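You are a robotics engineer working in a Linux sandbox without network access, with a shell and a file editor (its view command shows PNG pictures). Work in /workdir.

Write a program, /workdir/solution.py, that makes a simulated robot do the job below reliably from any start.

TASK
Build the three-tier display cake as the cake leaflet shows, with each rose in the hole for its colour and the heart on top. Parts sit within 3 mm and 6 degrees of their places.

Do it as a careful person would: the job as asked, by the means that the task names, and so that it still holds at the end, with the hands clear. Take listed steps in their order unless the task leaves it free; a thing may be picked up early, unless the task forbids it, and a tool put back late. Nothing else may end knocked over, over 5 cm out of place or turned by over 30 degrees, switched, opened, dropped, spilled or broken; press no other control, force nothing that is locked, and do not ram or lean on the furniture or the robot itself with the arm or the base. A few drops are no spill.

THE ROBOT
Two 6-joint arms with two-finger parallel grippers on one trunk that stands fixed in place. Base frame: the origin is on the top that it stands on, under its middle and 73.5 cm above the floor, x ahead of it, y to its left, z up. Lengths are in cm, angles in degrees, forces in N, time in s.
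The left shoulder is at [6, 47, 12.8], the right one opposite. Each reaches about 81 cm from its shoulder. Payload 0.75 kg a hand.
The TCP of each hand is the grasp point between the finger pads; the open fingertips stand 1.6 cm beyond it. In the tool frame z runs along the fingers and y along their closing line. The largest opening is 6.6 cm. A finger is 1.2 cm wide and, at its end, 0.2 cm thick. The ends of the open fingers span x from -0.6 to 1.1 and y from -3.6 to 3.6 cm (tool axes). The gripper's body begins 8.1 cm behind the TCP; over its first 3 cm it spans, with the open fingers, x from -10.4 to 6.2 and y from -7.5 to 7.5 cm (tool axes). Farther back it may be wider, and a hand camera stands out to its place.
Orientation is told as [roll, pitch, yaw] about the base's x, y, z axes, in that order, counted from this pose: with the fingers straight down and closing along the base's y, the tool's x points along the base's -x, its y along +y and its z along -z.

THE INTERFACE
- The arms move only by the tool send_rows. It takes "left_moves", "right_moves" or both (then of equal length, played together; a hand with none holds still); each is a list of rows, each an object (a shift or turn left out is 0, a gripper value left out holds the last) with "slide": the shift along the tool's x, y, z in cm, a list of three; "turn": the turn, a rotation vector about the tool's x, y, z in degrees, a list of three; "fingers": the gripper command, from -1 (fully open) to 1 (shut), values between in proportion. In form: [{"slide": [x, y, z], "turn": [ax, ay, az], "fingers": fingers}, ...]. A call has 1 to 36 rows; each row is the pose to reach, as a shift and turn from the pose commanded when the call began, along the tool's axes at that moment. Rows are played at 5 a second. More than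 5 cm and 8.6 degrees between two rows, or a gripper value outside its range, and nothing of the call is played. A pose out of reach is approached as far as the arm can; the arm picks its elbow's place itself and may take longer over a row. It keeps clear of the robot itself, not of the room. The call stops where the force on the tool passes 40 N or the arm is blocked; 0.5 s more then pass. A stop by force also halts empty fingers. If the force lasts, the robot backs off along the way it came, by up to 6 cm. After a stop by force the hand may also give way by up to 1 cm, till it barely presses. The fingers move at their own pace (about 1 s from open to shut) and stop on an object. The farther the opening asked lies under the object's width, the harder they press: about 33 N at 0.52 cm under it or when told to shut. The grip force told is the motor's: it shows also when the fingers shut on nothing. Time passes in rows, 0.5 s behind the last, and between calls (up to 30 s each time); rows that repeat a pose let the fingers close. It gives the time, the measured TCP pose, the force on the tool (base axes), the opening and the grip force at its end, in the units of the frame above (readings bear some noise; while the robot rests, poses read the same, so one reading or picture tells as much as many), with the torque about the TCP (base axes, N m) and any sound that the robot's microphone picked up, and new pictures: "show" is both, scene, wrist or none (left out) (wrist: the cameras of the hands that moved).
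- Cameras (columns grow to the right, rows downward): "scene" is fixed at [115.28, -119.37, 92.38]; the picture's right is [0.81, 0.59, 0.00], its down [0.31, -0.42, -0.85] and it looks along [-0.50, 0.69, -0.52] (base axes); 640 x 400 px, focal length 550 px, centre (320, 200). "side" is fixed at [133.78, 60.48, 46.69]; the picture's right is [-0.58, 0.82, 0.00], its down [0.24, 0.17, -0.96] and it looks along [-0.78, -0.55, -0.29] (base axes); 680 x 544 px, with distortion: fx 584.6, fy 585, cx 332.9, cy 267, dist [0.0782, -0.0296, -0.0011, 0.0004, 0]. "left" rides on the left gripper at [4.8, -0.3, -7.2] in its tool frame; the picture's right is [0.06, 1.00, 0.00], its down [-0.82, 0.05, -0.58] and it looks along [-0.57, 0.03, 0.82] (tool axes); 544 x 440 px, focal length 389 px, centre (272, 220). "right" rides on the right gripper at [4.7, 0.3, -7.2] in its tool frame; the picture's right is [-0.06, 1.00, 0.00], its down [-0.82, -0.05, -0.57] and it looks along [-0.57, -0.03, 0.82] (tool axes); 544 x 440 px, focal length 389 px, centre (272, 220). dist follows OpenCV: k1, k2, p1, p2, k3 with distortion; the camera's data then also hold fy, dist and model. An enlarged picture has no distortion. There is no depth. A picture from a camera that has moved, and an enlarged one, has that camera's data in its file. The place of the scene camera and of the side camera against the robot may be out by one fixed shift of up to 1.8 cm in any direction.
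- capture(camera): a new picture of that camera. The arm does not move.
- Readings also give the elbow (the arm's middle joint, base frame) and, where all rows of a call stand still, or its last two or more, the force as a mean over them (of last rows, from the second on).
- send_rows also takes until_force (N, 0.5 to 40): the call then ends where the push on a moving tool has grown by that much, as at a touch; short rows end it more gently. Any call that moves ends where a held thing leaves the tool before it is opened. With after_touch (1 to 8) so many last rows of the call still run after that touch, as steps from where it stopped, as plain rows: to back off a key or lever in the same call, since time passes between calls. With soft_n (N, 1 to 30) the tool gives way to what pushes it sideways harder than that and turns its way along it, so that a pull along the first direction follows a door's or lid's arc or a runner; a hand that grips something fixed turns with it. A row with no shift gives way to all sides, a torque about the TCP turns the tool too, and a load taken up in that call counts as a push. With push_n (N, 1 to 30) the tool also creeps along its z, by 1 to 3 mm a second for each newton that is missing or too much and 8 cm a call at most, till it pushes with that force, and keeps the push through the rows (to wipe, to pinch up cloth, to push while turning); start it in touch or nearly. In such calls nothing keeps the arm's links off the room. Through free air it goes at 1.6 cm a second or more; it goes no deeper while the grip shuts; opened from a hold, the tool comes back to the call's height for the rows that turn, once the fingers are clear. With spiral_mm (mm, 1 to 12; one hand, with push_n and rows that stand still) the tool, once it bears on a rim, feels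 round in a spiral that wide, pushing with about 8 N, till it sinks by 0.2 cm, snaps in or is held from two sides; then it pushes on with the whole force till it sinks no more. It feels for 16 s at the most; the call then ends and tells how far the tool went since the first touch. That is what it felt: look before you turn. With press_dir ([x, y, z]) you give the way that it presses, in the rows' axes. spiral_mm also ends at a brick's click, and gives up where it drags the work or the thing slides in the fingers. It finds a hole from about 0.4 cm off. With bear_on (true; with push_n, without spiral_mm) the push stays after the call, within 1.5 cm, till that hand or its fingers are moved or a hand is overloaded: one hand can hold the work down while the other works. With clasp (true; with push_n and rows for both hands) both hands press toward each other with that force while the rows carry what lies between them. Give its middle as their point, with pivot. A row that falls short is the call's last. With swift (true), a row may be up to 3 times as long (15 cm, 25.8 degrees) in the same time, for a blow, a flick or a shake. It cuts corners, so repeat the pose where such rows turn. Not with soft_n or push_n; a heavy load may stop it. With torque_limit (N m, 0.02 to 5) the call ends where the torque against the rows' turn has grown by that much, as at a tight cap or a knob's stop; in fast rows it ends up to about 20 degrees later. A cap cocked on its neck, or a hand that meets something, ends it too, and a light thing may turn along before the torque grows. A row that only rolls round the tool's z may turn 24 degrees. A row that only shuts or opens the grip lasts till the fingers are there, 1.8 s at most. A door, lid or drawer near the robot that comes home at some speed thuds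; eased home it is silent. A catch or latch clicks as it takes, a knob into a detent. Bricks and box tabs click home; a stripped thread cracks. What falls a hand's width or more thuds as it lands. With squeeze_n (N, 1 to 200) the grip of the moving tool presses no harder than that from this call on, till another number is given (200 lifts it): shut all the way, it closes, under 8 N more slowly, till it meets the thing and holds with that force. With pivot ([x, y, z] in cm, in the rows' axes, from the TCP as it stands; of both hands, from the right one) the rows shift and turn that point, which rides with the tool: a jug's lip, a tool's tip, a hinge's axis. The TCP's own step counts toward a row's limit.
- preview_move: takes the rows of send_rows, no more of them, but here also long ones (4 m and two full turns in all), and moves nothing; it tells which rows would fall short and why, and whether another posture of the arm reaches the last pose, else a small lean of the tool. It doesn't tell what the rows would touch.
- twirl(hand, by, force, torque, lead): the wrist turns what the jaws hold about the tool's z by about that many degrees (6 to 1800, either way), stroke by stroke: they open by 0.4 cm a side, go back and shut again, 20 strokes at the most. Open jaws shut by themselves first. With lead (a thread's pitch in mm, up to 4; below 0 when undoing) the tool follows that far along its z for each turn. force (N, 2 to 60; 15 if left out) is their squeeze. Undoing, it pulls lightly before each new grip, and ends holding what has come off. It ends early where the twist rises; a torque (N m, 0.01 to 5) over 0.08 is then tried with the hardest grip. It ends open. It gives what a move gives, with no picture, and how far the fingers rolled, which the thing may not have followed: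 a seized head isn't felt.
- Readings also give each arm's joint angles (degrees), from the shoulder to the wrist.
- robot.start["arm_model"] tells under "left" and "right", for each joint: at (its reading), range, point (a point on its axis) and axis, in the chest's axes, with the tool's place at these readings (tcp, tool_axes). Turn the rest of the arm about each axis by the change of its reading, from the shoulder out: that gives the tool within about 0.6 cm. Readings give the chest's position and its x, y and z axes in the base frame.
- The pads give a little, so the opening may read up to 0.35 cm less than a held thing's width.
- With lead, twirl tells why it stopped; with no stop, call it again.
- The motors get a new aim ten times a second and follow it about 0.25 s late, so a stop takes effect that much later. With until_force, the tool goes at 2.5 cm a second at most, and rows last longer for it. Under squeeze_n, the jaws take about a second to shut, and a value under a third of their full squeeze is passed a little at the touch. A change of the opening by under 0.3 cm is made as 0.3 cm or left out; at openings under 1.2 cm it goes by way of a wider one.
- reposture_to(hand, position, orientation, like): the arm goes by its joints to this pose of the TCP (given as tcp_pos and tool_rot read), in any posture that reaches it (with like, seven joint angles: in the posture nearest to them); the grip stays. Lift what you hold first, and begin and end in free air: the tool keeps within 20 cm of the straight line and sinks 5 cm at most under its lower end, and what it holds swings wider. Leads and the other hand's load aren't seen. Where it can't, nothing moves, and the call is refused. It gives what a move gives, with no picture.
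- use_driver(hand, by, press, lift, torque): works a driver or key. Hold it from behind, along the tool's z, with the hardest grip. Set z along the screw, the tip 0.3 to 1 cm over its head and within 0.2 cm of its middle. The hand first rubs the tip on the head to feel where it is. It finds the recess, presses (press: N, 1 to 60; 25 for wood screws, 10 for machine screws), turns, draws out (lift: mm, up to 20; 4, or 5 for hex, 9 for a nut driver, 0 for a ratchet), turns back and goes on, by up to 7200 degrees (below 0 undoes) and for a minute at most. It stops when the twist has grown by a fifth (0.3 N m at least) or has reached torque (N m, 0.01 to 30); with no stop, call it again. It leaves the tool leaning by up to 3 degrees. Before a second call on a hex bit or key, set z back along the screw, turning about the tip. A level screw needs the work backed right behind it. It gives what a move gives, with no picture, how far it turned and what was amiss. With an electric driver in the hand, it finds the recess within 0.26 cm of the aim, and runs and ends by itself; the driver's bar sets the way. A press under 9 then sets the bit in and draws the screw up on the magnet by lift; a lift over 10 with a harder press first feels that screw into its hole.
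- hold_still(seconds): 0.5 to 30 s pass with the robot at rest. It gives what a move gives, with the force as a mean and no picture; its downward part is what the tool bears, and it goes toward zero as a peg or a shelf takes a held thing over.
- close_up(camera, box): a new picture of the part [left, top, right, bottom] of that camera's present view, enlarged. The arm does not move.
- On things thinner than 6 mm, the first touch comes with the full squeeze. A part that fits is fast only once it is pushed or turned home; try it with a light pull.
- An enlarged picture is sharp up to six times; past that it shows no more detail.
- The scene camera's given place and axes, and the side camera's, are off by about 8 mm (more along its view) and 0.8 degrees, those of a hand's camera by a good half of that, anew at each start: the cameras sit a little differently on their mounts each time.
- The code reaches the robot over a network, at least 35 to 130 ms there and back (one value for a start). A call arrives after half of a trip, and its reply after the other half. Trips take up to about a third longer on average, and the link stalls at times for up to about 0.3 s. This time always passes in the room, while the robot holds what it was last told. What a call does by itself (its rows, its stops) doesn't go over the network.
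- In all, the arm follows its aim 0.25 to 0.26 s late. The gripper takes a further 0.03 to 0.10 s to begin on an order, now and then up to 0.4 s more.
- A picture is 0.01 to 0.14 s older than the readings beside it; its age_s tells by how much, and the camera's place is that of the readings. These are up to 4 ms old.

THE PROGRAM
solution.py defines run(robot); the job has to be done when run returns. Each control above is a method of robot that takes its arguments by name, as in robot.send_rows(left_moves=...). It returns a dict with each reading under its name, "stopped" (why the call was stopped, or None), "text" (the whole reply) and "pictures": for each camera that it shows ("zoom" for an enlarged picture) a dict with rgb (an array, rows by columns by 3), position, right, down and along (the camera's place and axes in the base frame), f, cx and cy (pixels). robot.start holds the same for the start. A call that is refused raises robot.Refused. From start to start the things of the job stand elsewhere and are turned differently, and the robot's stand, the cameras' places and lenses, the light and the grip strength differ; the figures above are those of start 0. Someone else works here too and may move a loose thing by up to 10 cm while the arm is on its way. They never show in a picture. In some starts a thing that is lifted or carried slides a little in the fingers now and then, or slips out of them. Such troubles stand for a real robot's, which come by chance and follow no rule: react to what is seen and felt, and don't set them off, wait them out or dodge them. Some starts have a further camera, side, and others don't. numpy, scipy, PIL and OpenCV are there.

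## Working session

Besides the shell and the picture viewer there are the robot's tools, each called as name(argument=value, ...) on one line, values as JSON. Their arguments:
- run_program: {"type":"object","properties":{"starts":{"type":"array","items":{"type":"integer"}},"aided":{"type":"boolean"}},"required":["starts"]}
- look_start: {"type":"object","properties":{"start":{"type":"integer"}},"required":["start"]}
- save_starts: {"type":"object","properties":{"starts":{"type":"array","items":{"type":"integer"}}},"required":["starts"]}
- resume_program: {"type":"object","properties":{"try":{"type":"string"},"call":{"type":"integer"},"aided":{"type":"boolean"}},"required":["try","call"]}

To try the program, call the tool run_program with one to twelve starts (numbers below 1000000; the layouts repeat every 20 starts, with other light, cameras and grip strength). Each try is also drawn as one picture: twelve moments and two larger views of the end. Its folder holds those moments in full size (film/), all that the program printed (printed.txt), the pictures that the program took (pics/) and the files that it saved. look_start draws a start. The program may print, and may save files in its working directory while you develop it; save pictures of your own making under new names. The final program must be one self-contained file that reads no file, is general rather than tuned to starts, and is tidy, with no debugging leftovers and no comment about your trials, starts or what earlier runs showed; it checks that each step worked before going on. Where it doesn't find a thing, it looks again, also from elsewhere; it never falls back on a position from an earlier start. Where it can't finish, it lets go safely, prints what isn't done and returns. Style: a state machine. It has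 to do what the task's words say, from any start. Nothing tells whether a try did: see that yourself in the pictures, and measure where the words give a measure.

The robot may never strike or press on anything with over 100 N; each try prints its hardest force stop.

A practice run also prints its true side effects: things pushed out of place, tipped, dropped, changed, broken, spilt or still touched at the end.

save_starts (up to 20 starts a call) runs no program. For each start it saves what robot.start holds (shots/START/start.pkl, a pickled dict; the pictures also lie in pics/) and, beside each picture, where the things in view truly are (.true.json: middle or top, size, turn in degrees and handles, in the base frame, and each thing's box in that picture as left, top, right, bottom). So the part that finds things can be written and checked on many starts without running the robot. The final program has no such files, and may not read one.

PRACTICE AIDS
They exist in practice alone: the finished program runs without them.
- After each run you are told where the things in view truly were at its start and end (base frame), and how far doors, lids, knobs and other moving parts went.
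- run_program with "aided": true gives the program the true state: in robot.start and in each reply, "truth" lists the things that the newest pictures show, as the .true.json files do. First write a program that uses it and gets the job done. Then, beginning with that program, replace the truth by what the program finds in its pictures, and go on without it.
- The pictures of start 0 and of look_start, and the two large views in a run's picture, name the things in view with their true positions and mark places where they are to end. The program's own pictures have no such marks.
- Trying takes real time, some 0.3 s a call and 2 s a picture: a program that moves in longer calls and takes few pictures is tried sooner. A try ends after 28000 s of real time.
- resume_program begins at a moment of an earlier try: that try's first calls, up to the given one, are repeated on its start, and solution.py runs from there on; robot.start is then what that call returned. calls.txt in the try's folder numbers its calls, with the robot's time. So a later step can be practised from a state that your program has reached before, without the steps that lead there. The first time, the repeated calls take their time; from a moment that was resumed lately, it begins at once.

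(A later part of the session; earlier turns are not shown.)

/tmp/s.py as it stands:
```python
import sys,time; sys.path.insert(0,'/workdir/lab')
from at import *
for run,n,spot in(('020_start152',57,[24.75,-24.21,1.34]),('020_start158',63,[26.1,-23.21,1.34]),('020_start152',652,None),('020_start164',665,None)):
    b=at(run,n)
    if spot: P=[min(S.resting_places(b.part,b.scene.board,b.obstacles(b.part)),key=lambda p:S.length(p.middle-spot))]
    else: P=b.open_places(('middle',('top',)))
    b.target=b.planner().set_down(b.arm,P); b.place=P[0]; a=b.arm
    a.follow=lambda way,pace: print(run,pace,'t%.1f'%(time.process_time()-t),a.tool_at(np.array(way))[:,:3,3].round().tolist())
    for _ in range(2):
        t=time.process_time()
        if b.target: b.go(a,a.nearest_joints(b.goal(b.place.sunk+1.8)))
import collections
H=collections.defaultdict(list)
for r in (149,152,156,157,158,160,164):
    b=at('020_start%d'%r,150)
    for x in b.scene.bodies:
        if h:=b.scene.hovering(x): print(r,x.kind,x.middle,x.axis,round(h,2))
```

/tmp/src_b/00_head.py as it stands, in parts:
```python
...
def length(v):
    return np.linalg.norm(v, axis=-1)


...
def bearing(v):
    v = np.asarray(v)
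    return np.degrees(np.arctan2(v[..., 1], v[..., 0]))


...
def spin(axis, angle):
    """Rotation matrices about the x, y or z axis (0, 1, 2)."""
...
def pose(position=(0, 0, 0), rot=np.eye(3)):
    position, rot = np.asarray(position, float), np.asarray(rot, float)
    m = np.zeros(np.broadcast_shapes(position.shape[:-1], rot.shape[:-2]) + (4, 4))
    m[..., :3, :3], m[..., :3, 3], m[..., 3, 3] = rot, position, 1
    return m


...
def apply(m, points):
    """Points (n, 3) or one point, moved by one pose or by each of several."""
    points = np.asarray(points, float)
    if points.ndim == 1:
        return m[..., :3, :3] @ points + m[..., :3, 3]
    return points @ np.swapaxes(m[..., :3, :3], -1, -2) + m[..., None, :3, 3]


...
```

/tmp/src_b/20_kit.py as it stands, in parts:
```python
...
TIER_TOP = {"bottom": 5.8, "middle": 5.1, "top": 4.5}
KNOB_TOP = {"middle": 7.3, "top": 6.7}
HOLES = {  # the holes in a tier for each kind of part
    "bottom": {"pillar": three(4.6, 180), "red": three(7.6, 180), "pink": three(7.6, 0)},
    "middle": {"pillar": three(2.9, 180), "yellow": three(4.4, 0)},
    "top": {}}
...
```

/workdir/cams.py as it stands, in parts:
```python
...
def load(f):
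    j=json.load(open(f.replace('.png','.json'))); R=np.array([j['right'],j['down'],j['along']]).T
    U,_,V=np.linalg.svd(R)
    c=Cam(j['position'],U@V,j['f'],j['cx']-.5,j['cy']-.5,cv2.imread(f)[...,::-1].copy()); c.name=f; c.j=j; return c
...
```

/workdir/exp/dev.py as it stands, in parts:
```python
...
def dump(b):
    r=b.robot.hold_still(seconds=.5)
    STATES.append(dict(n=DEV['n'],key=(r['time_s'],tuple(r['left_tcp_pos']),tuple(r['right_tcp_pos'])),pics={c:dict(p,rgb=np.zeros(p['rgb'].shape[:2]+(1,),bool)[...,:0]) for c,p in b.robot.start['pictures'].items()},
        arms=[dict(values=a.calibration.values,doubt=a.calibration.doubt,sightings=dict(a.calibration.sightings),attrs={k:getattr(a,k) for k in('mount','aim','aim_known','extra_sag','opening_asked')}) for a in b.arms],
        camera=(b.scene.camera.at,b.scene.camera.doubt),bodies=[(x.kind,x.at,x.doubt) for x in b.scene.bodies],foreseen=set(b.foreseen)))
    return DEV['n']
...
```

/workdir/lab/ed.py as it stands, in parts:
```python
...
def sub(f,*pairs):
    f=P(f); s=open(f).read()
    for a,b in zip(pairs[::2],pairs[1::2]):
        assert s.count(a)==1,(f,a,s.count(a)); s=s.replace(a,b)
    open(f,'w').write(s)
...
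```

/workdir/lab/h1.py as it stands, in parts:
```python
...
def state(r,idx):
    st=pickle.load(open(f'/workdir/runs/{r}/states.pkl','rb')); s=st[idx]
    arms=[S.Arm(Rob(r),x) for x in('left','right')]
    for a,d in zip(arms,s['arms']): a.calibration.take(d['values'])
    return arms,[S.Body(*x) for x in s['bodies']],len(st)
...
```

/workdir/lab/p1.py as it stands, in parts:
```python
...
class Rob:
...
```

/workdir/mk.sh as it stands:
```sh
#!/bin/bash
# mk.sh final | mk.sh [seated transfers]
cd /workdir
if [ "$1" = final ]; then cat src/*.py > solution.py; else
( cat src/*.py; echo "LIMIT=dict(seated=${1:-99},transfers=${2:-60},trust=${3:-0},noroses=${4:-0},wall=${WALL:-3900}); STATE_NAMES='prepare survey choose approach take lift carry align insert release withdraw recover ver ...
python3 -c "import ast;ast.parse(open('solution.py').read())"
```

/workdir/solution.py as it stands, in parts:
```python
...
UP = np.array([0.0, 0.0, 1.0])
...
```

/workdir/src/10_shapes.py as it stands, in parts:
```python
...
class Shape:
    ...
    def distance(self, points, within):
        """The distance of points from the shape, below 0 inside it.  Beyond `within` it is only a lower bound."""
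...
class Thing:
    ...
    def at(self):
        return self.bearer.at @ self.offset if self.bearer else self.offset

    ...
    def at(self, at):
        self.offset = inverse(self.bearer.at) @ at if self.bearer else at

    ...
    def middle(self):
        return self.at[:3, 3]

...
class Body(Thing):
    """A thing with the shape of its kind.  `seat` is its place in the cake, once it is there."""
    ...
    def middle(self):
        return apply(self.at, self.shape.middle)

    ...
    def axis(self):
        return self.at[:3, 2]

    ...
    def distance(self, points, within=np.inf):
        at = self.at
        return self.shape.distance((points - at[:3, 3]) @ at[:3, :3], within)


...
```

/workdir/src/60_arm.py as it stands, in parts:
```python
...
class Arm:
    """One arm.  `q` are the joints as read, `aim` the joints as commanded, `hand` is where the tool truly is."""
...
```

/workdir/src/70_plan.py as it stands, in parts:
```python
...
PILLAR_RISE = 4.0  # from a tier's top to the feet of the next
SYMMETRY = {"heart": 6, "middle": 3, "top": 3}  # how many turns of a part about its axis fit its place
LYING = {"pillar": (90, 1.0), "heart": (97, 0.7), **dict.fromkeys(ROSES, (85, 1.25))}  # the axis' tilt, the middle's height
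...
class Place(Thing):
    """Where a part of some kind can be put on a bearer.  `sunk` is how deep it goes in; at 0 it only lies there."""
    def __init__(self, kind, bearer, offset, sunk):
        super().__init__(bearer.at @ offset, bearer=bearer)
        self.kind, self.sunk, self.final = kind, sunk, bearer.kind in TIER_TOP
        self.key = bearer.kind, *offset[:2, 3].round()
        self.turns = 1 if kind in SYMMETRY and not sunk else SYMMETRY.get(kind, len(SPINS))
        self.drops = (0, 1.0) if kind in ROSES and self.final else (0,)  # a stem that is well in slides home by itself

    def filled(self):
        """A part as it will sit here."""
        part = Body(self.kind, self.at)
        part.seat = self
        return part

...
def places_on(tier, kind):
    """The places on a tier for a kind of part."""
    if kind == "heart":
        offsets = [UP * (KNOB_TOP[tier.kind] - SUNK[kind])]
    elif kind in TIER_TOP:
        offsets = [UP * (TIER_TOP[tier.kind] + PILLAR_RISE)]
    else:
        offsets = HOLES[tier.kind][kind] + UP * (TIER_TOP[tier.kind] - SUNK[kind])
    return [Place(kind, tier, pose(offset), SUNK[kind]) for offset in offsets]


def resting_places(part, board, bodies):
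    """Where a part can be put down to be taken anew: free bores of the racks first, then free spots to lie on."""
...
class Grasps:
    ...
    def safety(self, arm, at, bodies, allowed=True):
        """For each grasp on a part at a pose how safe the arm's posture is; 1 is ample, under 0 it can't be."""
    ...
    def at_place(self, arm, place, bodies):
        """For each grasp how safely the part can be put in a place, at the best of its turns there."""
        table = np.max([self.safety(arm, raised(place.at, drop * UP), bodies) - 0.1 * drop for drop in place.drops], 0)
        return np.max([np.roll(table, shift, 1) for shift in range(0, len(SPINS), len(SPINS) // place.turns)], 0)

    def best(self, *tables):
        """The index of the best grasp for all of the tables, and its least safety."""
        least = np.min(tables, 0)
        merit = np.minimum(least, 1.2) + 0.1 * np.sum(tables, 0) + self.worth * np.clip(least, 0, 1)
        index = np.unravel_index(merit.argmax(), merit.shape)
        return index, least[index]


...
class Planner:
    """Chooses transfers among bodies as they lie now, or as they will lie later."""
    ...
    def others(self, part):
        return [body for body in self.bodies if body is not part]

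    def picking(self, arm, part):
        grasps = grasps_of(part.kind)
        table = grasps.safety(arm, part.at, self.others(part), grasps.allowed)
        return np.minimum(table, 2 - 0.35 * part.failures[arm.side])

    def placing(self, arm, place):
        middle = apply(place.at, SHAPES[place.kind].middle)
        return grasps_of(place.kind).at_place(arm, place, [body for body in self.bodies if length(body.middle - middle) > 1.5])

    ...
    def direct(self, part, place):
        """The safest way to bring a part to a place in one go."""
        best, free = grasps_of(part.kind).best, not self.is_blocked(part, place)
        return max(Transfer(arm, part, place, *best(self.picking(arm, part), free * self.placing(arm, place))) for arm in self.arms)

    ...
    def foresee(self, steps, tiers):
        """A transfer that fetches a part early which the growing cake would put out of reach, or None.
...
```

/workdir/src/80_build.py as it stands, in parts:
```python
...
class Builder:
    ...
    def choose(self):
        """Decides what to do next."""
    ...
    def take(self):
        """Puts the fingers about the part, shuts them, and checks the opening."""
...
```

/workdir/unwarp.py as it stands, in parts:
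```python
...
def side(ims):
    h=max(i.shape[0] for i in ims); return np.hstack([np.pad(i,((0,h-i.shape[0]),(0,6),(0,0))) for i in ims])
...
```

```bash
cd /workdir; cp -r src /workdir/lab/src_026; cd lab; cat ed.py; python3 - <<'E'
from ed import *
sub('70_plan','SYMMETRY = {"heart": 6, "middle": 3, "top": 3}','SYMMETRY = {"heart": 2, "middle": 3, "top": 3}')
sub('70_plan','self.turns = 1 if kind in SYMMETRY and not sunk else SYMMETRY.get(kind, len(SPINS))','self.turns = SYMMETRY.get(kind, len(SPINS)) if self.final else 1 if kind in SYMMETRY and not sunk else len(SPINS)')
sub('70_plan','''    """The places on a tier for a kind of part."""
    if kind == "heart":
        offsets = [UP * (KNOB_TOP[tier.kind] - SUNK[kind])]
    elif kind in TIER_TOP:
        offsets = [UP * (TIER_TOP[tier.kind] + PILLAR_RISE)]
    else:
        offsets = HOLES[tier.kind][kind] + UP * (TIER_TOP[tier.kind] - SUNK[kind])
    return [Place(kind, tier, pose(offset), SUNK[kind]) for offset in offsets]''','''    """The places on a tier for a kind of part.  The heart faces the pink rose that is nearest to the board's front."""
    if kind == "heart":
        offsets = [pose(UP * (KNOB_TOP[tier.kind] - SUNK[kind]), spin(2, -120 * round(bearing(tier.at[:3, 0]) / 120)))]
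    elif kind in TIER_TOP:
        offsets = [pose(UP * (TIER_TOP[tier.kind] + PILLAR_RISE))]
    else:
        offsets = [pose(hole + UP * (TIER_TOP[tier.kind] - SUNK[kind])) for hole in HOLES[tier.kind][kind]]
    return [Place(kind, tier, offset, SUNK[kind]) for offset in offsets]''')
E
grep -n "solution\|src" label.py | head -5; (python3 p1.py 0 1 2 3 4 5 6 7 8 9 > /tmp/pa.txt 2>&1 &) ; python3 p1.py 10 11 12 13 14 15 16 17 18 19 > /tmp/pb.txt 2>&1; sleep 20; cat /tmp/pa.txt /tmp/pb.txt | python3 -c "
import sys
for l in sys.stdin:
    w=l.split(); print(w[0],[x for x in w if 'hea' in x or 'NONE' in x or 'missing' in x or 'Error' in x],w[-1])"
```

```text
import os
def P(f): return f if os.path.exists(f) else '/workdir/src/%s.py'%f
def sub(f,*pairs):
    f=P(f); s=open(f).read()
    for a,b in zip(pairs[::2],pairs[1::2]):
        assert s.count(a)==1,(f,a,s.count(a)); s=s.replace(a,b)
    open(f,'w').write(s)
def between(f,a,b,new):
    f=P(f); s=open(f).read(); i=s.index(a); j=s.index(b,i) if b else len(s); open(f,'w').write(s[:i]+new+s[j:])
0 ['[missing]'] t25
1 ['[missing]'] t23
10 ['[missing]', '[missing]'] t18
22 ['!*LheaL120:1.0', 'heaL82:1.3'] t32
26 ['heaL68:1.2'] t27
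27 ['heaL90:0.8'] t25
3 ['heaL105:0.8/45'] t33
4 ['!*LheaL105:0.9/-45', 'heaL75:1.2'] t44
5 ['[missing]', 'heaL90:1.5'] t25
8 ['heaL62:1.1'] t24
9 ['heaL62:1.3'] t25
11 ['heaL68:1.2'] t26
12 ['heaL27:1.4/-45'] t33
13 ['[missing]'] t25
14 ['!*LheaL105:0.8/-45', 'heaL62:1.1'] t36
15 ['heaL112:1.2'] t36
16 ['[NONE', "[('heart',"] t74
17 ['[missing]'] t21
18 ['heaL-66:1.0'] t34
19 ['!*RheaL-57:0.5/-45', 'heaL56:2.0'] t40
```

```bash
cd /workdir/lab; grep "^16" /tmp/pb.txt | cut -c1-500; cat > p2.py <<'E'
from h1 import *
def play(r,only=None):
    arms,B,n=state(r,0)
    for i in range(1,n):
        if len(B)>=21: break
        arms,B,n=state(r,i)
        if i>1: break
    out=[]; t0=time.time()
    for i,(tier,kinds) in enumerate(S.LEAFLET_STEPS):
        T={b.kind:b for b in B if b.kind=='bottom' or b.kind in S.TIER_TOP and b.seat}
        if tier not in T: break
        places=[p for k in kinds for p in S.places_on(T[tier],k)]; n=0; ahead=True
        while places and n<14:
            parts=[b for b in B if b.kind in kinds and not b.seat]; n+=1
            if not parts: out.append('[missing]'); B+=[p.filled() for p in places]; break
            P=S.Planner(arms,B[0],B+[S.Table]); t=ahead and P.foresee(S.LEAFLET_STEPS[i:],T); ahead=bool(t); t=t or P.choose(parts,places)
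            if t is None: out.append('[NONE %s %s]'%([(b.kind,b.middle.round().tolist(),b.axis.round(1).tolist()) for b in parts],[p.middle.round().tolist() for p in places])); break
            gr,tau=[(g,x) for g in S.GRIPS[t.part.kind] for x in g.tilts][t.grasp[0]]
            out.append('%s%s%s%s%d:%.1f'%('!%d'%i*ahead,'' if t.place.final else '*R' if t.place.sunk else '*L',t.part.kind[:3],t.arm.side[0].upper(),tau,t.safety)+('/%d'%gr.lean)*bool(gr.lean))
            t.part.at=t.place.at
            if t.place.final: t.part.seat=t.place; places.remove(t.place)
    print(r[9:],int(r[9:])%20,' '.join(x for x in out if not only or only in x or '[' in x),'n%d t%d'%(len(out),time.time()-t0),flush=True)
RUNS={}
for r in sorted(os.path.basename(x) for x in glob.glob('/workdir/runs/02[345]_*')): RUNS[int(r[9:])%20]=r
if __name__=='__main__':
    for i in sys.argv[2:]: play(RUNS[int(i)],sys.argv[1] if sys.argv[1]!='-' else None)
E
(python3 p2.py hea 0 1 2 3 4 5 6 7 8 9 > /tmp/pa.txt 2>&1 &) ; python3 p2.py hea 10 11 12 13 14 15 16 17 18 19 > /tmp/pb.txt 2>&1; sleep 5; cat /tmp/pa.txt /tmp/pb.txt
```

```text
16 !*LredR140:0.6 pilR50:2.0 pilR50:2.0 pilR50:2.0 pinL43:1.1 redR82:1.8 redR50:1.9 redL50:1.9 pinR50:1.9 pinL50:1.9 midL50:2.0 pilR50:2.0 pilR50:2.0 pilR50:2.0 yelR36:1.4/20 yelR50:1.9 yelL50:1.9 topL50:2.0 [NONE [('heart', [66.0, 36.0, 2.0], [0.7, -0.7, -0.1])] [[47.0, 2.0, 25.0]]] t74
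240 0 heaL50:1.7 n19 t32
221 1 heaL68:1.2/-45 n18 t31
242 2 heaL112:0.9 n19 t29
263 3 heaL105:0.8/45 n18 t24
244 4 heaL68:1.3 n18 t25
225 5 heaL90:1.6 n18 t26
226 6 heaL82:1.2 n18 t26
227 7 heaL90:0.9 n18 t24
228 8 heaL62:1.1 n18 t24
249 9 heaL90:1.3 n18 t25
230 10 *RheaL50:1.2/45 heaL62:1.3 n21 t84
231 11 heaL68:1.3 n18 t27
232 12 heaL27:1.1/-45 n19 t28
233 13 !0*RheaL-35:0.2/-45 heaL56:2.0 n19 t34
234 14 !0*LheaL105:0.9/-45 heaL62:1.1 n20 t37
235 15 heaL112:1.0 n18 t19
256 16 !0*LheaL112:1.1 heaL56:1.1 n20 t36
257 17 heaL82:1.2 n18 t21
258 18 heaL-66:1.0 n19 t28
259 19 !0*RheaL-57:0.6/-45 heaL56:2.0 n20 t33
```

```bash
cd /workdir/lab; cat > h4.py <<'E'
from p1 import *
B,arms=play(COLLECTED[16])
pickle.dump([(b.kind,b.at) for b in B],open('/tmp/b16.pkl','wb'))
g=lambda k:[b for b in B if b.kind==k][0]
h=g('heart'); place=S.places_on(g('top'),'heart')[0]; P=S.Planner(arms,B[0],B+[S.Table]); G=S.grasps_of('heart')
rows=[(gr.width,gr.lean,gr.short,x) for gr in S.GRIPS['heart'] for x in gr.tilts]
a=arms[0]; pk=P.picking(a,h); pl=P.placing(a,place)
for i,j in zip(*np.nonzero(pk>0)): print(rows[i],j*10,round(pk[i,j],2),round(pl[i,j],2))
for n,rest in enumerate(S.resting_places(h,B[0],P.others(h))):
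    f=G.best(pk,G.at_place(a,rest,P.others(h)))[1]; o=[G.best(G.safety(x,rest.at,P.others(h),G.allowed),P.placing(x,place))[1] for x in arms]
    if f>0 : print(n,rest.sunk,rest.middle.round(),rest.at[:3,2].round(1),round(f,2),np.round(o,2))
E
python3 h4.py | cut -c1-200 | tail -70
```

```text
16 !*LredR140:0.6 pilR50:2.0 pilR50:2.0 pilR50:2.0 pinL43:1.1 redR82:1.8 redR50:1.9 redL50:1.9 pinR50:1.9 pinL50:1.9 midL50:2.0 pilR50:2.0 pilR50:2.0 pilR50:2.0 yelR36:1.4/20 yelR50:1.9 yelL50:1.9 top
(4.5, 0, 0.45, -112) 0 1.25 -0.42
(4.5, 0, 0.45, 112) 180 1.16 -0.45
(4.5, 0, 0.45, 120) 180 1.02 -0.96
(4.5, 0, 0.45, 140) 180 0.9 -0.96
(4.5, 0, 0.45, 160) 180 0.63 -1.24
(3.8, 45, 0.45, -112) 0 0.63 -0.19
(3.8, -45, 0.45, 105) 180 0.9 -0.43
(3.8, -45, 0.45, 112) 180 0.91 -1.26
(3.8, -45, 0.45, 120) 180 0.78 -0.82
(3.8, -45, 0.45, 140) 180 0.68 -1.26
```

```bash
cd /workdir/lab; cat > h4.py <<'E'
from p1 import *
r=COLLECTED[16]
B=[S.Body(*x) for x in pickle.load(open('/tmp/b16.pkl','rb'))]; arms=[S.Arm(Rob(r),s) for s in('left','right')]
for a in arms: a.calibration.take(0*a.calibration.values)
g=lambda k:[b for b in B if b.kind==k][0]
h=g('heart'); place=S.places_on(g('top'),'heart')[0]; P=S.Planner(arms,B[0],B+[S.Table]); G=S.grasps_of('heart')
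print([(b.kind,b.middle.round().tolist()) for b in B if b.kind in('board','leaflet','heart')],h.at)
a=arms[0]; pk=P.picking(a,h); pl=P.placing(a,place)
for n,rest in enumerate(S.resting_places(h,B[0],P.others(h))):
    f=G.best(pk,G.at_place(a,rest,P.others(h)))[1]; o=[G.best(G.safety(x,rest.at,P.others(h),G.allowed),P.placing(x,place))[1] for x in arms]
    if 8<n<36 : print(n,rest.sunk,rest.middle.round(),rest.at[:3,2].round(1),round(f,2),np.round(o,2))
print(rest.at)
E
python3 h4.py | cut -c1-200 | tail -70
```

```text
[('board', [53.0, 3.0, 2.0]), ('leaflet', [22.0, 11.0, 14.0]), ('heart', [66.0, 36.0, 2.0])] [[ 0.08 -0.72  0.69 63.72]
 [-0.07 -0.7  -0.72 38.63]
 [ 0.99  0.01 -0.11  2.21]
 [ 0.    0.    0.    1.  ]]
9 1.76 [61. 30.  1.] [-0.  0.  1.] -0.02 [ 2. -1.]
10 0 [58. -7.  2.] [ 1.   0.  -0.1] -0.86 [-1.   -0.09]
11 0 [59. -9.  2.] [ 0.9  0.5 -0.1] -1.0 [-0.76 -0.55]
12 0 [ 60. -10.   2.] [ 0.5  0.9 -0.1] -0.76 [-0.76 -0.27]
13 0 [ 61. -11.   2.] [-0.   1.  -0.1] -1.0 [-0.38 -0.44]
14 0 [ 63. -10.   2.] [-0.5  0.9 -0.1] -1.0 [-0.68 -0.35]
15 0 [64. -9.  2.] [-0.9  0.5 -0.1] -1.0 [-0.61 -0.23]
16 0 [65. -7.  2.] [-1.  -0.  -0.1] -1.0 [-0.87 -0.36]
17 0 [64. -6.  2.] [-0.9 -0.5 -0.1] -1.0 [-0.77  0.36]
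18 0 [63. -5.  2.] [-0.5 -0.9 -0.1] -1.0 [-0.77  0.77]
19 0 [61. -4.  2.] [ 0.  -1.  -0.1] -1.0 [-1.    0.69]
20 0 [60. -5.  2.] [ 0.5 -0.9 -0.1] -1.0 [-1.    0.25]
21 0 [59. -6.  2.] [ 0.9 -0.5 -0.1] -1.0 [-1.   -0.23]
22 0 [58. 13.  2.] [ 1.   0.  -0.1] -1.0 [-0.13 -1.  ]
23 0 [59. 11.  2.] [ 0.9  0.5 -0.1] -1.0 [-0.19 -1.  ]
24 0 [60. 10.  2.] [ 0.5  0.9 -0.1] -1.0 [ 0.69 -1.  ]
25 0 [61.  9.  2.] [-0.   1.  -0.1] -1.0 [ 1.03 -1.  ]
26 0 [63. 10.  2.] [-0.5  0.9 -0.1] -1.0 [ 1.14 -1.  ]
27 0 [64. 11.  2.] [-0.9  0.5 -0.1] -1.0 [ 0.77 -1.  ]
28 0 [65. 13.  2.] [-1.  -0.  -0.1] -1.0 [ 0.21 -1.  ]
29 0 [64. 14.  2.] [-0.9 -0.5 -0.1] -1.0 [-0.02 -1.  ]
30 0 [63. 15.  2.] [-0.5 -0.9 -0.1] -1.0 [-0.19 -1.  ]
31 0 [61. 16.  2.] [ 0.  -1.  -0.1] -1.0 [-0.19 -1.  ]
32 0 [60. 15.  2.] [ 0.5 -0.9 -0.1] -1.0 [-0.82 -1.  ]
33 0 [59. 14.  2.] [ 0.9 -0.5 -0.1] -0.91 [-0.13 -1.  ]
34 0 [40. 20.  2.] [ 1.   0.  -0.1] -0.01 [ 1.14 -0.03]
35 0 [41. 18.  2.] [ 0.9  0.5 -0.1] -0.44 [ 1.14 -1.  ]
[[ -0.11   0.5    0.86  38.87]
 [  0.06   0.87  -0.5  -10.98]
 [ -0.99  -0.    -0.12   2.27]
 [  0.     0.     0.     1.  ]]
```

```bash
cd /workdir/lab; python3 - <<'E'
from ed import *
sub('70_plan','self.turns = SYMMETRY.get(kind, len(SPINS)) if self.final else 1 if kind in SYMMETRY and not sunk else len(SPINS)','self.turns = SYMMETRY[kind] if kind in SYMMETRY and (self.final or not sunk) else len(SPINS)')
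E
(python3 p2.py hea 0 1 2 3 4 5 6 7 8 9 > /tmp/pa.txt 2>&1; python3 p1.py 16 19 4 >> /tmp/pa.txt ) & python3 p2.py hea 10 11 12 13 14 15 16 17 18 19 > /tmp/pb.txt 2>&1; wait; cat /tmp/pa.txt /tmp/pb.txt | cut -c1-330
```

```text
240 0 heaL50:1.7 n19 t25
221 1 heaL68:1.2/-45 n18 t23
242 2 heaL112:0.9 n19 t24
263 3 heaL105:0.8/45 n18 t22
244 4 heaL68:1.3 n18 t23
225 5 heaL90:1.6 n18 t23
226 6 heaL82:1.2 n18 t24
227 7 heaL90:0.9 n18 t23
228 8 heaL62:1.1 n18 t22
249 9 heaL90:1.3 n18 t25
16 !*LredR140:0.6 !*LheaL112:1.1 pilR50:2.0 pilR50:2.0 pilR50:2.0 pinL43:1.1 redR82:1.8 redR50:1.9 redL50:1.9 pinR50:1.9 pinL50:1.9 midL50:2.0 pilR50:2.0 pilR50:2.0 pilR50:2.0 yelR36:1.4/20 yelR50:1.9 yelL50:1.9 topL50:2.0 heaL56:1.1 t37
19 !*LredR140:0.7 !*RheaL-57:0.5/-45 pilR50:2.0 pilR50:2.0 pilR50:2.0 pinR27:1.7 redL43:1.8 redR62:1.2/20 pinL43:1.9 redR36:1.9 pinR43:1.9 midL50:2.0 pilR50:2.0 pilR50:2.0 pilR50:2.0 yelR27:1.1 yelL50:1.9 yelR50:1.9 topL50:2.0 heaL56:2.0 t40
26 pilR50:2.0 pilR50:2.0 pilR50:2.0 pinR50:1.6 redL43:1.9 redR90:1.1 pinL50:1.9 redR43:1.9 pinR50:1.9 midL50:2.0 pilL50:1.7 pilR50:2.0 pilR50:2.0 yelR27:1.1 yelL50:1.9 yelR50:1.9 topL50:2.0 heaL68:1.2 t29
230 10 *RheaL50:1.2/45 heaL62:1.3 n21 t66
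231 11 heaL68:1.3 n18 t24
232 12 heaL27:1.1/-45 n19 t26
233 13 !0*LheaL112:1.1 heaL75:1.2 n19 t27
234 14 !0*LheaL105:0.9/-45 heaL62:1.1 n20 t34
235 15 heaL112:1.0 n18 t18
256 16 !0*LheaL112:1.1 heaL56:1.1 n20 t34
257 17 heaL82:1.2 n18 t21
258 18 heaL-66:1.0 n19 t32
259 19 !0*RheaL-57:0.6/-45 heaL56:2.0 n20 t39
```

```bash
cd /workdir/lab; cat > h5.py <<'E'
from p2 import *
kind=sys.argv[1]; rng=np.random.default_rng(int(sys.argv[2])); T0=time.time(); res=[]
def seat(B):
    for tier,kinds in S.LEAFLET_STEPS:
        T={b.kind:b for b in B if b.kind=='bottom' or b.kind in S.TIER_TOP and b.seat}
        for k in kinds:
            for p in S.places_on(T[tier],k):
                b=min((b for b in B if b.kind==k),key=lambda b:S.length(b.at[:3,3]-p.middle)); b.seat=p; b.at=p.at; b.step=S.LEAFLET_STEPS.index((tier,kinds))
while time.time()-T0<float(sys.argv[3]):
    L=int(rng.integers(20)); arms,B,n=state(RUNS[L],-1); seat(B)
    c=[b for b in B if b.kind==kind]; h=c[rng.integers(len(c))]; place=h.seat; h.seat=None
    B=[b for b in B if getattr(b,'step',0)<=h.step]
    rest=S.pose(S.LYING[kind][1]*S.UP,S.spin(1,S.LYING[kind][0]))@S.pose(-h.shape.middle)@S.pose(rot=S.spin(2,180*rng.integers(2)))
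    while True:
        p=np.array([rng.uniform(28,70),rng.uniform(-20,45) if kind=='heart' else rng.uniform(-45,35),0])
        for z in(0,1.2):
            h.at=S.pose(p+z*S.UP,S.spin(2,rng.uniform(0,360)))@rest
            d=min(b.distance(S.apply(h.at,h.shape.corners),3).min() for b in B if b is not h)
            if d>-.45: break
        if d>-.45 and (z==0 or d<0.2) and min(b.distance(S.apply(h.at,h.shape.corners),3).min() for b in B[1:] if b is not h)>0 and B[0].distance(S.apply(h.at,h.shape.corners)+.5*S.UP,3).min()>0: break
    out=[]; at0=h.at; m0=h.middle; t0=time.time()
    for n in range(4):
        P=S.Planner(arms,B[0],B+[S.Table]); t=P.choose([h],[place])
        if n==0: pk=max(P.picking(a,h).max() for a in arms)
        if t is None:
            place.turns=6 if kind=='heart' else place.turns; P=S.Planner(arms,B[0],B+[S.Table]); out.append('NONE(any %.1f)'%P.direct(h,place).safety); break
        out.append('%s%.1f'%('' if t.place.final else 'R' if t.place.sunk else 'L',t.safety)); h.at=t.place.at
        if t.place.final: break
    print(L,m0.round(),'rel',(m0-[b for b in B if b.kind=='bottom'][0].middle)[:2].round(),at0[:2,2].round(1),'pick %.1f'%pk,*out,'t%d'%(time.time()-t0),flush=True)
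E
python3 h5.py heart 1 400 > /tmp/pa.txt 2>&1 & python3 h5.py heart 2 400 > /tmp/pb.txt 2>&1; wait; cat /tmp/pa.txt /tmp/pb.txt > /tmp/p.txt; wc -l /tmp/p.txt; grep -c " [RL][0-9]" /tmp/p.txt; grep "NONE\|Error" /tmp/p.txt
```

```text
460 /tmp/p.txt
101
11 [61. -1.  2.] rel [17. -0.] [-1.  -0.2] pick -0.1 NONE(any -0.1) t0
18 [63.  5.  2.] rel [19.  8.] [-0.7 -0.7] pick -0.0 NONE(any -0.1) t0
2 [63. -8.  2.] rel [  9. -10.] [0.3 0.9] pick -0.0 NONE(any -0.3) t0
18 [61. -2.  2.] rel [17.  1.] [-1.  -0.1] pick -0.0 NONE(any -0.0) t0
12 [60.  0.  2.] rel [18. -1.] [-0.9 -0.3] pick -0.1 NONE(any -0.1) t0
16 [68.  6.  2.] rel [20.  5.] [-0.6 -0.8] pick -0.0 NONE(any -0.1) t0
4 [70.  2.  1.] rel [26.  3.] [-1.   0.2] pick -0.1 NONE(any -0.1) t0
0 [60. -7.  2.] rel [11. -5.] [0.6 0.8] pick -0.1 NONE(any -0.1) t0
10 [65. -7.  2.] rel [13. -6.] [-0.9 -0.3] pick -0.2 NONE(any -0.2) t0
13 [58. -7.  2.] rel [14. -3.] [-1. -0.] pick -0.1 NONE(any -0.1) t0
7 [61.  1.  2.] rel [15.  2.] [-1.   0.2] pick -0.0 NONE(any -0.0) t0
12 [65. -4.  1.] rel [23. -6.] [0.6 0.8] pick -0.4 NONE(any -1.0) t0
2 [69. -3.  2.] rel [15. -4.] [-0.9  0.5] pick -0.1 NONE(any -0.5) t0
0 [66. -0.  2.] rel [17.  1.] [0.8 0.6] pick -0.0 NONE(any -0.0) t0
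14 [67. -3.  2.] rel [20. -5.] [ 0.8 -0.6] pick -0.7 NONE(any -0.7) t0
2 [66. -5.  2.] rel [12. -6.] [-0.9 -0.5] pick -0.0 NONE(any -1.0) t0
5 [57. -4.  2.] rel [13. -2.] [-0.6 -0.8] pick -0.2 NONE(any -0.2) t0
13 [59.  1.  2.] rel [16.  5.] [-0.9 -0.4] pick -0.0 NONE(any -0.1) t0
7 [60.  3.  2.] rel [15.  5.] [-0.1 -1. ] pick -0.0 NONE(any -0.1) t0
17 [68.  7.  2.] rel [20.  4.] [ 0.9 -0.5] pick -0.1 NONE(any -0.4) t0
4 [59. -5.  2.] rel [15. -4.] [-1. -0.] pick -0.0 NONE(any -0.0) t0
1 [61.  0.  2.] rel [15.  0.] [0.7 0.7] pick -0.0 NONE(any -0.4) t0
17 [61.  9.  2.] rel [13.  6.] [-1.   0.1] pick -0.3 NONE(any -0.5) t0
14 [60. -6.  2.] rel [13. -8.] [-0.8  0.5] pick -0.0 NONE(any -0.0) t0
```

```bash
cd /workdir; WALL=4800 ./mk.sh 99 36 0 0
```

```text
(no output)
```

run_program(starts=[310,313,314,315,316,319,322,323], aided=true)

```text
start 310: the program ran to its end; ended at 1163 s after 842 calls; force stops 0; side effects: none; picture: runs/028_start310/film.png
truly, at the start (base frame, cm): bottom tier middle [53.4, 0.2, 4.1], turned -17.0 degrees; pillar middle [33.5, -21.7, 1.4], turned -89.0 degrees; pillar middle [30.2, -31.0, 1.0], turned -93.0 degrees; pillar middle [42.8, -41.7, 1.0], turned -179.0 degrees; pillar middle [50.8, -36.1, 3.3], turned 0.0 degrees; pillar middle [51.4, -17.4, 3.3], turned -16.0 degrees; red rose middle [66.7, -23.7, 3.0], turned -101.0 degrees; red rose middle [56.8, -32.5, 2.3], turned 77.0 degrees; middle tier middle [43.5, 22.5, 4.9], turned 90.0 degrees; red rose middle [44.0, 41.1, 1.8], turned 74.0 degrees; pink rose middle [50.2, -21.9, 2.3], turned -61.0 degrees; pink rose middle [66.6, -28.7, 3.0], turned 172.0 degrees; pillar middle [65.3, -17.2, 4.5], turned -138.0 degrees; pink rose middle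 [44.8, 36.2, 3.0], turned -70.0 degrees; yellow rose middle [69.8, -9.4, 1.8], turned 148.0 degrees; yellow rose middle [39.8, -11.8, 3.0], turned -98.0 degrees
truly, at the end (base frame, cm): bottom tier middle [53.4, 0.2, 4.1], turned -17.0 degrees; pillar middle [49.0, -0.9, 8.5], turned -158.0 degrees; pillar middle [54.3, 2.9, 17.6], turned 150.0 degrees; pillar middle [50.6, -0.5, 17.6], turned -56.0 degrees; pillar middle [54.8, 4.6, 8.5], turned 23.0 degrees; pillar middle [55.5, -1.9, 17.6], turned 54.0 degrees; red rose middle [46.1, -1.6, 7.2], turned -57.0 degrees; red rose middle [58.6, -5.3, 7.2], turned -39.0 degrees; middle tier middle [53.5, 0.2, 14.7], turned 103.0 degrees; red rose middle [55.7, 7.5, 7.2], turned 65.0 degrees; pink rose middle [51.2, -7.1, 7.2], turned 11.0 degrees; pink rose middle [48.2, 5.8, 7.2], turned 132.0 degrees; pillar middle [56.6, -3.1, 8.5], turned -118.0 degrees; pink rose middle [60.9, 1.9, 7.2], turned 54.0 degrees; yellow rose middle [52.3, -4.0, 16.3], turned -176.0 degrees; yellow rose middle [50.5, 3.4, 16.3], turned 171.0 degrees
seated 18 visits {'survey': 1, 'approach': 24, 'recover': 0} calls 842 cpu 211 MB 370

start 313: the program ran to its end; ended at 1058 s after 804 calls; force stops 0; side effects: none; picture: runs/028_start313/film.png
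truly, at the start (base frame, cm): bottom tier middle [42.5, -2.5, 4.1], turned 90.0 degrees; pillar middle [57.5, -3.6, 4.5], turned 23.0 degrees; pillar middle [46.4, -21.7, 4.5], turned 145.0 degrees; pillar middle [62.1, -23.3, 2.2], turned -90.0 degrees; pillar middle [41.9, -50.6, 1.0], turned -84.0 degrees; pillar middle [60.5, -33.0, 4.5], turned 39.0 degrees; red rose middle [38.8, -23.9, 2.6], turned 161.0 degrees; red rose middle [52.2, -28.7, 3.0], turned -144.0 degrees; middle tier middle [38.5, 18.3, 4.9], turned 80.0 degrees; red rose middle [58.7, 9.3, 3.0], turned 65.0 degrees; pink rose middle [33.0, -25.3, 3.0], turned 148.0 degrees; pink rose middle [61.7, -1.9, 3.0], turned 168.0 degrees; pillar middle [51.5, -19.1, 4.5], turned 28.0 degrees; pink rose middle [63.2, -10.7, 3.0], turned -70.0 degrees; yellow rose middle [41.8, -19.0, 3.0], turned 122.0 degrees; yellow rose middle [57.9, -9.3, 3.0], turned -98.0 degrees
truly, at the end (base frame, cm): bottom tier middle [42.5, -2.5, 4.1], turned 90.0 degrees; pillar middle [39.7, -2.3, 17.6], turned 11.0 degrees; pillar middle [44.8, -6.4, 8.5], turned 159.0 degrees; pillar middle [44.0, 0.2, 17.6], turned 68.0 degrees; pillar middle [44.0, -4.9, 17.6], turned 82.0 degrees; pillar middle [44.9, 1.6, 8.5], turned 96.0 degrees; red rose middle [46.3, 4.1, 7.2], turned -136.0 degrees; red rose middle [46.3, -9.1, 7.2], turned -47.0 degrees; middle tier middle [42.6, -2.4, 14.7], turned -30.0 degrees; red rose middle [34.9, -2.4, 7.2], turned 99.0 degrees; pink rose middle [38.8, -9.1, 7.2], turned 116.0 degrees; pink rose middle [38.8, 4.1, 7.2], turned 143.0 degrees; pillar middle [37.9, -2.4, 8.5], turned -6.0 degrees; pink rose middle [50.2, -2.5, 7.2], turned -38.0 degrees; yellow rose middle [40.3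, -6.1, 16.3], turned 154.0 degrees; yellow rose middle [46.9, -2.4, 16.3], turned -86.0 degrees
seated 18 visits {'survey': 1, 'approach': 20, 'recover': 0} calls 804 cpu 182 MB 404

start 314: the program ran to its end; ended at 1142 s after 782 calls; force stops 0; side effects: none; picture: runs/028_start314/film.png
truly, at the start (base frame, cm): bottom tier middle [47.5, 2.5, 4.1], turned 90.0 degrees; pillar middle [33.5, -23.2, 1.4], turned 109.0 degrees; pillar middle [65.9, -4.8, 4.5], turned 61.0 degrees; pillar middle [54.3, -35.4, 4.5], turned 166.0 degrees; pillar middle [37.6, -16.7, 4.5], turned 73.0 degrees; pillar middle [64.0, -15.8, 4.5], turned 151.0 degrees; red rose middle [38.0, -12.6, 3.0], turned -105.0 degrees; red rose middle [54.9, -14.6, 3.0], turned 80.0 degrees; middle tier middle [43.5, 22.5, 4.9], turned 90.0 degrees; red rose middle [61.2, 32.7, 3.0], turned 120.0 degrees; pink rose middle [49.4, -14.7, 3.0], turned -72.0 degrees; pink rose middle [64.8, -21.2, 3.0], turned 30.0 degrees; pillar middle [45.5, -19.7, 4.1], turned -38.0 degrees; pink rose middle [63.5, 6.6, 3.0], turned 117.0 degrees; yellow rose middle [29.1, -31.2, 1.8], turned 33.0 degrees; yellow rose middle [50.4, -31.3, 2.3], turned -73.0 degrees
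truly, at the end (base frame, cm): bottom tier middle [47.5, 2.5, 4.1], turned 90.0 degrees; pillar middle [48.9, 0.0, 17.6], turned -99.0 degrees; pillar middle [48.9, 5.0, 17.6], turned 84.0 degrees; pillar middle [49.8, 6.5, 8.5], turned -87.0 degrees; pillar middle [44.6, 2.4, 17.6], turned 91.0 degrees; pillar middle [42.9, 2.4, 8.5], turned -177.0 degrees; red rose middle [51.3, -4.1, 7.2], turned 26.0 degrees; red rose middle [39.9, 2.5, 7.2], turned 63.0 degrees; middle tier middle [47.5, 2.5, 14.7], turned -150.0 degrees; red rose middle [51.4, 9.1, 7.2], turned 115.0 degrees; pink rose middle [43.7, -4.1, 7.2], turned -52.0 degrees; pink rose middle [55.1, 2.4, 7.2], turned 90.0 degrees; pillar middle [49.8, -1.5, 8.5], turned -36.0 degrees; pink rose middle [43.7, 9.1, 7.2], turned 78.0 degrees; yellow rose middle [51.9, 2.5, 16.3], turned 87.0 degrees; yellow rose middle [45.3, -1.4, 16.3], turned -114.0 degrees
seated 18 visits {'survey': 2, 'approach': 21, 'recover': 0} calls 782 cpu 188 MB 392

start 315: the program ran to its end; ended at 926 s after 683 calls; force stops 0; side effects: none; picture: runs/028_start315/film.png
truly, at the start (base frame, cm): bottom tier middle [53.3, -4.6, 4.1], turned -50.0 degrees; pillar middle [33.6, -9.9, 4.5], turned 141.0 degrees; pillar middle [31.6, -29.2, 3.3], turned 171.0 degrees; pillar middle [33.7, -20.3, 4.5], turned 67.0 degrees; pillar middle [30.1, -36.5, 1.4], turned 137.0 degrees; pillar middle [48.5, -37.8, 4.5], turned -71.0 degrees; red rose middle [54.2, -40.4, 1.8], turned -44.0 degrees; red rose middle [62.3, -30.9, 3.0], turned 104.0 degrees; middle tier middle [40.2, 18.0, 4.9], turned 90.0 degrees; red rose middle [64.0, 33.0, 3.0], turned -111.0 degrees; pink rose middle [63.1,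 -25.9, 3.0], turned 18.0 degrees; pink rose middle [63.0, -38.8, 3.0], turned -80.0 degrees; pillar middle [34.7, -3.5, 4.5], turned 51.0 degrees; pink rose middle [61.6, 28.0, 3.0], turned -130.0 degrees; yellow rose middle [46.8, -32.8, 2.3], turned -92.0 degrees; yellow rose middle [52.8, -34.9, 3.0], turned 14.0 degrees
truly, at the end (base frame, cm): bottom tier middle [53.3, -4.6, 4.1], turned -50.0 degrees; pillar middle [56.9, -1.6, 8.5], turned 67.0 degrees; pillar middle [55.6, -2.8, 17.6], turned -138.0 degrees; pillar middle [49.0, -3.1, 8.5], turned 138.0 degrees; pillar middle [50.6, -3.7, 17.6], turned -130.0 degrees; pillar middle [54.2, -9.1, 8.5], turned -65.0 degrees; red rose middle [54.7, -12.1, 7.2], turned -15.0 degrees; red rose middle [59.1, 0.3, 7.2], turned 176.0 degrees; middle tier middle [53.4, -4.6, 14.7], turned -49.0 degrees; red rose middle [46.1, -2.0, 7.2], turned -127.0 degrees; pink rose middle [47.5, -9.5, 7.2], turned 42.0 degrees; pink rose middle [60.5, -7.2, 7.2], turned -74.0 degrees; pillar middle [53.9, -7.5, 17.6], turned 41.0 degrees; pink rose middle [52.0, 2.8, 7.2], turned 159.0 degrees; yellow rose middle [50.1, -7.5, 16.3], turned 146.0 degrees; yellow rose middle [57.5, -6.0, 16.3], turned 22.0 degrees
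seated 18 visits {'survey': 1, 'approach': 18, 'recover': 0} calls 683 cpu 151 MB 387

start 316: the program ran to its end; ended at 1159 s after 832 calls; force stops 0; side effects: none; picture: runs/028_start316/film.png
truly, at the start (base frame, cm): bottom tier middle [47.5, 2.5, 4.1], turned 90.0 degrees; pillar middle [45.3, -35.3, 4.5], turned -35.0 degrees; pillar middle [64.7, -20.0, 4.5], turned 126.0 degrees; pillar middle [44.0, -30.9, 4.5], turned 84.0 degrees; pillar middle [37.2, -36.4, 3.3], turned 119.0 degrees; pillar middle [61.2, -13.9, 4.5], turned -92.0 degrees; red rose middle [41.7, -13.6, 3.0], turned 126.0 degrees; red rose middle [37.9, -22.7, 3.0], turned 149.0 degrees; middle tier middle [43.5, 22.5, 4.9], turned 90.0 degrees; red rose middle [50.3, 40.3, 3.0], turned 90.0 degrees; pink rose middle [68.9, -32.5, 3.0], turned -79.0 degrees; pink rose middle [65.0, 7.3, 3.0], turned 60.0 degrees; pillar middle [37.9, -10.5, 4.5], turned -175.0 degrees; pink rose middle [68.1, 29.8, 3.0], turned -117.0 degrees; yellow rose middle [36.4, -30.8, 3.0], turned 24.0 degrees; yellow rose middle [45.0, -11.4, 3.0], turned 52.0 degrees
truly, at the end (base frame, cm): bottom tier middle [47.5, 2.5, 4.1], turned 90.0 degrees; pillar middle [49.9, -1.5, 8.5], turned -41.0 degrees; pillar middle [49.1, -0.1, 17.6], turned -172.0 degrees; pillar middle [43.0, 2.5, 8.5], turned 59.0 degrees; pillar middle [44.7, 2.4, 17.6], turned 72.0 degrees; pillar middle [49.9, 6.5, 8.5], turned -62.0 degrees; red rose middle [51.3, -4.1, 7.2], turned 153.0 degrees; red rose middle [39.9, 2.5, 7.2], turned -171.0 degrees; middle tier middle [47.6, 2.4, 14.7], turned -150.0 degrees; red rose middle [51.4, 9.1, 7.2], turned 113.0 degrees; pink rose middle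 [43.8, -4.1, 7.2], turned -16.0 degrees; pink rose middle [43.7, 9.1, 7.2], turned 27.0 degrees; pillar middle [49.0, 4.9, 17.6], turned 177.0 degrees; pink rose middle [55.1, 2.4, 7.2], turned 75.0 degrees; yellow rose middle [52.0, 2.4, 16.3], turned 107.0 degrees; yellow rose middle [45.4, -1.4, 16.3], turned 58.0 degrees
seated 18 visits {'survey': 1, 'approach': 22, 'recover': 0} calls 832 cpu 205 MB 391

start 319: the program ran to its end; ended at 1142 s after 809 calls; force stops 0; side effects: none; picture: runs/028_start319/film.png
truly, at the start (base frame, cm): bottom tier middle [42.5, -2.5, 4.1], turned 90.0 degrees; pillar middle [35.9, -19.3, 4.5], turned -149.0 degrees; pillar middle [50.3, -28.4, 4.5], turned -64.0 degrees; pillar middle [58.5, -17.5, 4.5], turned -57.0 degrees; pillar middle [49.2, -19.9, 4.5], turned -102.0 degrees; pillar middle [43.6, -16.8, 4.5], turned -52.0 degrees; red rose middle [47.1, -43.0, 1.8], turned 0.0 degrees; red rose middle [32.7, -37.7, 3.0], turned 42.0 degrees; middle tier middle [38.5, 17.5, 4.9], turned 90.0 degrees; red rose middle [60.2, 11.1, 3.0], turned 108.0 degrees; pink rose middle [62.1, -13.4, 3.0], turned 97.0 degrees; pink rose middle [45.9, -24.4, 3.0], turned -173.0 degrees; pillar middle [59.8, -23.8, 4.5], turned -49.0 degrees; pink rose middle [53.3, 15.6, 3.0], turned -118.0 degrees; yellow rose middle [59.7, -37.8, 3.0], turned -44.0 degrees; yellow rose middle [53.7, -39.6, 3.0], turned 1.0 degrees
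truly, at the end (base frame, cm): bottom tier middle [42.5, -2.5, 4.1], turned 90.0 degrees; pillar middle [44.8, 1.5, 8.5], turned -152.0 degrees; pillar middle [44.0, -5.1, 17.6], turned 55.0 degrees; pillar middle [37.9, -2.5, 8.5], turned -60.0 degrees; pillar middle [44.0, 0.0, 17.6], turned -142.0 degrees; pillar middle [39.7, -2.5, 17.6], turned -44.0 degrees; red rose middle [46.3, -9.0, 7.2], turned 8.0 degrees; red rose middle [34.9, -2.5, 7.2], turned 102.0 degrees; middle tier middle [42.6, -2.5, 14.7], turned -150.0 degrees; red rose middle [46.3, 4.1, 7.2], turned 90.0 degrees; pink rose middle [50.1, -2.5, 7.2], turned -157.0 degrees; pink rose middle [38.7, -9.1, 7.2], turned -158.0 degrees; pillar middle [44.8, -6.5, 8.5], turned -11.0 degrees; pink rose middle [38.7, 4.1, 7.2], turned -135.0 degrees; yellow rose middle [40.3, -6.3, 16.3], turned 18.0 degrees; yellow rose middle [47.0, -2.5, 16.3], turned 28.0 degrees
seated 18 visits {'survey': 1, 'approach': 21, 'recover': 0} calls 809 cpu 197 MB 389

start 322: the program ran to its end; ended at 1163 s after 835 calls; force stops 0; side effects: none; picture: runs/028_start322/film.png
truly, at the start (base frame, cm): bottom tier middle [53.5, 2.1, 4.1], turned 96.0 degrees; pillar middle [50.9, -27.3, 4.5], turned -156.0 degrees; pillar middle [36.9, -21.6, 4.5], turned 95.0 degrees; pillar middle [60.0, -33.4, 4.5], turned 9.0 degrees; pillar middle [36.5, -27.4, 4.5], turned -94.0 degrees; pillar middle [66.8, -19.0, 4.5], turned 37.0 degrees; red rose middle [69.2, -25.2, 1.7], turned 165.0 degrees; red rose middle [51.2, -22.0, 3.0], turned 118.0 degrees; middle tier middle [43.5, 22.5, 4.9], turned 90.0 degrees; red rose middle [69.5, 27.7, 1.8], turned -133.0 degrees; pink rose middle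 [68.0, -1.0, 3.0], turned 73.0 degrees; pink rose middle [43.8, -22.9, 2.6], turned -142.0 degrees; pillar middle [39.1, -36.1, 3.3], turned -5.0 degrees; pink rose middle [53.3, 21.0, 3.0], turned 63.0 degrees; yellow rose middle [56.9, -29.8, 2.3], turned 89.0 degrees; yellow rose middle [51.8, -13.3, 3.0], turned -114.0 degrees
truly, at the end (base frame, cm): bottom tier middle [53.4, 2.2, 4.1], turned 96.0 degrees; pillar middle [48.9, 1.7, 8.5], turned -130.0 degrees; pillar middle [56.1, -1.6, 8.5], turned 0.0 degrees; pillar middle [50.6, 1.8, 17.6], turned 97.0 degrees; pillar middle [55.2, -0.3, 17.6], turned -93.0 degrees; pillar middle [55.3, 6.4, 8.5], turned 95.0 degrees; red rose middle [45.9, 1.4, 7.2], turned 157.0 degrees; red rose middle [57.9, -3.9, 7.2], turned -153.0 degrees; middle tier middle [53.5, 2.1, 14.7], turned 95.0 degrees; red rose middle [56.5, 9.1, 7.2], turned 130.0 degrees; pink rose middle [50.3, -4.7, 7.2], turned -29.0 degrees; pink rose middle [49.0, 8.4, 7.2], turned -55.0 degrees; pillar middle [54.7, 4.7, 17.6], turned 0.0 degrees; pink rose middle [61.0, 3.0, 7.2], turned 160.0 degrees; yellow rose middle [51.7, -1.9, 16.3], turned -149.0 degrees; yellow rose middle [57.9, 2.5, 16.3], turned 158.0 degrees
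seated 18 visits {'survey': 3, 'approach': 24, 'recover': 1} calls 835 cpu 242 MB 396

start 323: the program ran to its end; ended at 1126 s after 804 calls; force stops 0; side effects: none; picture: runs/028_start323/film.png
truly, at the start (base frame, cm): bottom tier middle [57.4, 0.5, 4.1], turned 90.0 degrees; pillar middle [66.8, -17.3, 4.5], turned -137.0 degrees; pillar middle [62.5, -13.8, 4.5], turned -35.0 degrees; pillar middle [39.3, 5.6, 4.5], turned -115.0 degrees; pillar middle [36.6, -31.1, 4.5], turned 62.0 degrees; pillar middle [38.9, -1.8, 4.5], turned -21.0 degrees; red rose middle [47.3, -36.1, 1.8], turned 152.0 degrees; red rose middle [54.9, -15.7, 3.0], turned 86.0 degrees; middle tier middle [43.5, 22.5, 4.9], turned 90.0 degrees; red rose middle [43.7, 8.9, 3.0], turned 134.0 degrees; pink rose middle [64.7, -29.1, 3.0], turned -64.0 degrees; pink rose middle [57.0, -40.2, 1.0], turned 82.0 degrees; pillar middle [31.8, -35.4, 1.0], turned -89.0 degrees; pink rose middle [62.6, 41.5, 1.8], turned -13.0 degrees; yellow rose middle [69.5, -24.9, 1.8], turned 73.0 degrees; yellow rose middle [39.6, -36.1, 1.8], turned 95.0 degrees
truly, at the end (base frame, cm): bottom tier middle [57.4, 0.5, 4.1], turned 90.0 degrees; pillar middle [52.8, 0.4, 8.5], turned -108.0 degrees; pillar middle [59.8, -3.5, 8.5], turned -28.0 degrees; pillar middle [59.7, 4.4, 8.5], turned -46.0 degrees; pillar middle [54.5, 0.4, 17.6], turned 54.0 degrees; pillar middle [58.9, 2.9, 17.6], turned 26.0 degrees; red rose middle [61.2, -6.1, 7.2], turned 145.0 degrees; red rose middle [49.9, 0.5, 7.2], turned 101.0 degrees; middle tier middle [57.4, 0.4, 14.7], turned 90.0 degrees; red rose middle [61.2, 7.0, 7.2], turned 121.0 degrees; pink rose middle [53.6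, -6.1, 7.2], turned -26.0 degrees; pink rose middle [65.0, 0.4, 7.2], turned -5.0 degrees; pillar middle [58.9, -2.1, 17.6], turned 141.0 degrees; pink rose middle [53.7, 7.0, 7.2], turned -28.0 degrees; yellow rose middle [61.8, 0.5, 16.3], turned 64.0 degrees; yellow rose middle [55.2, -3.4, 16.3], turned 70.0 degrees
seated 18 visits {'survey': 1, 'approach': 20, 'recover': 0} calls 804 cpu 176 MB 359
```

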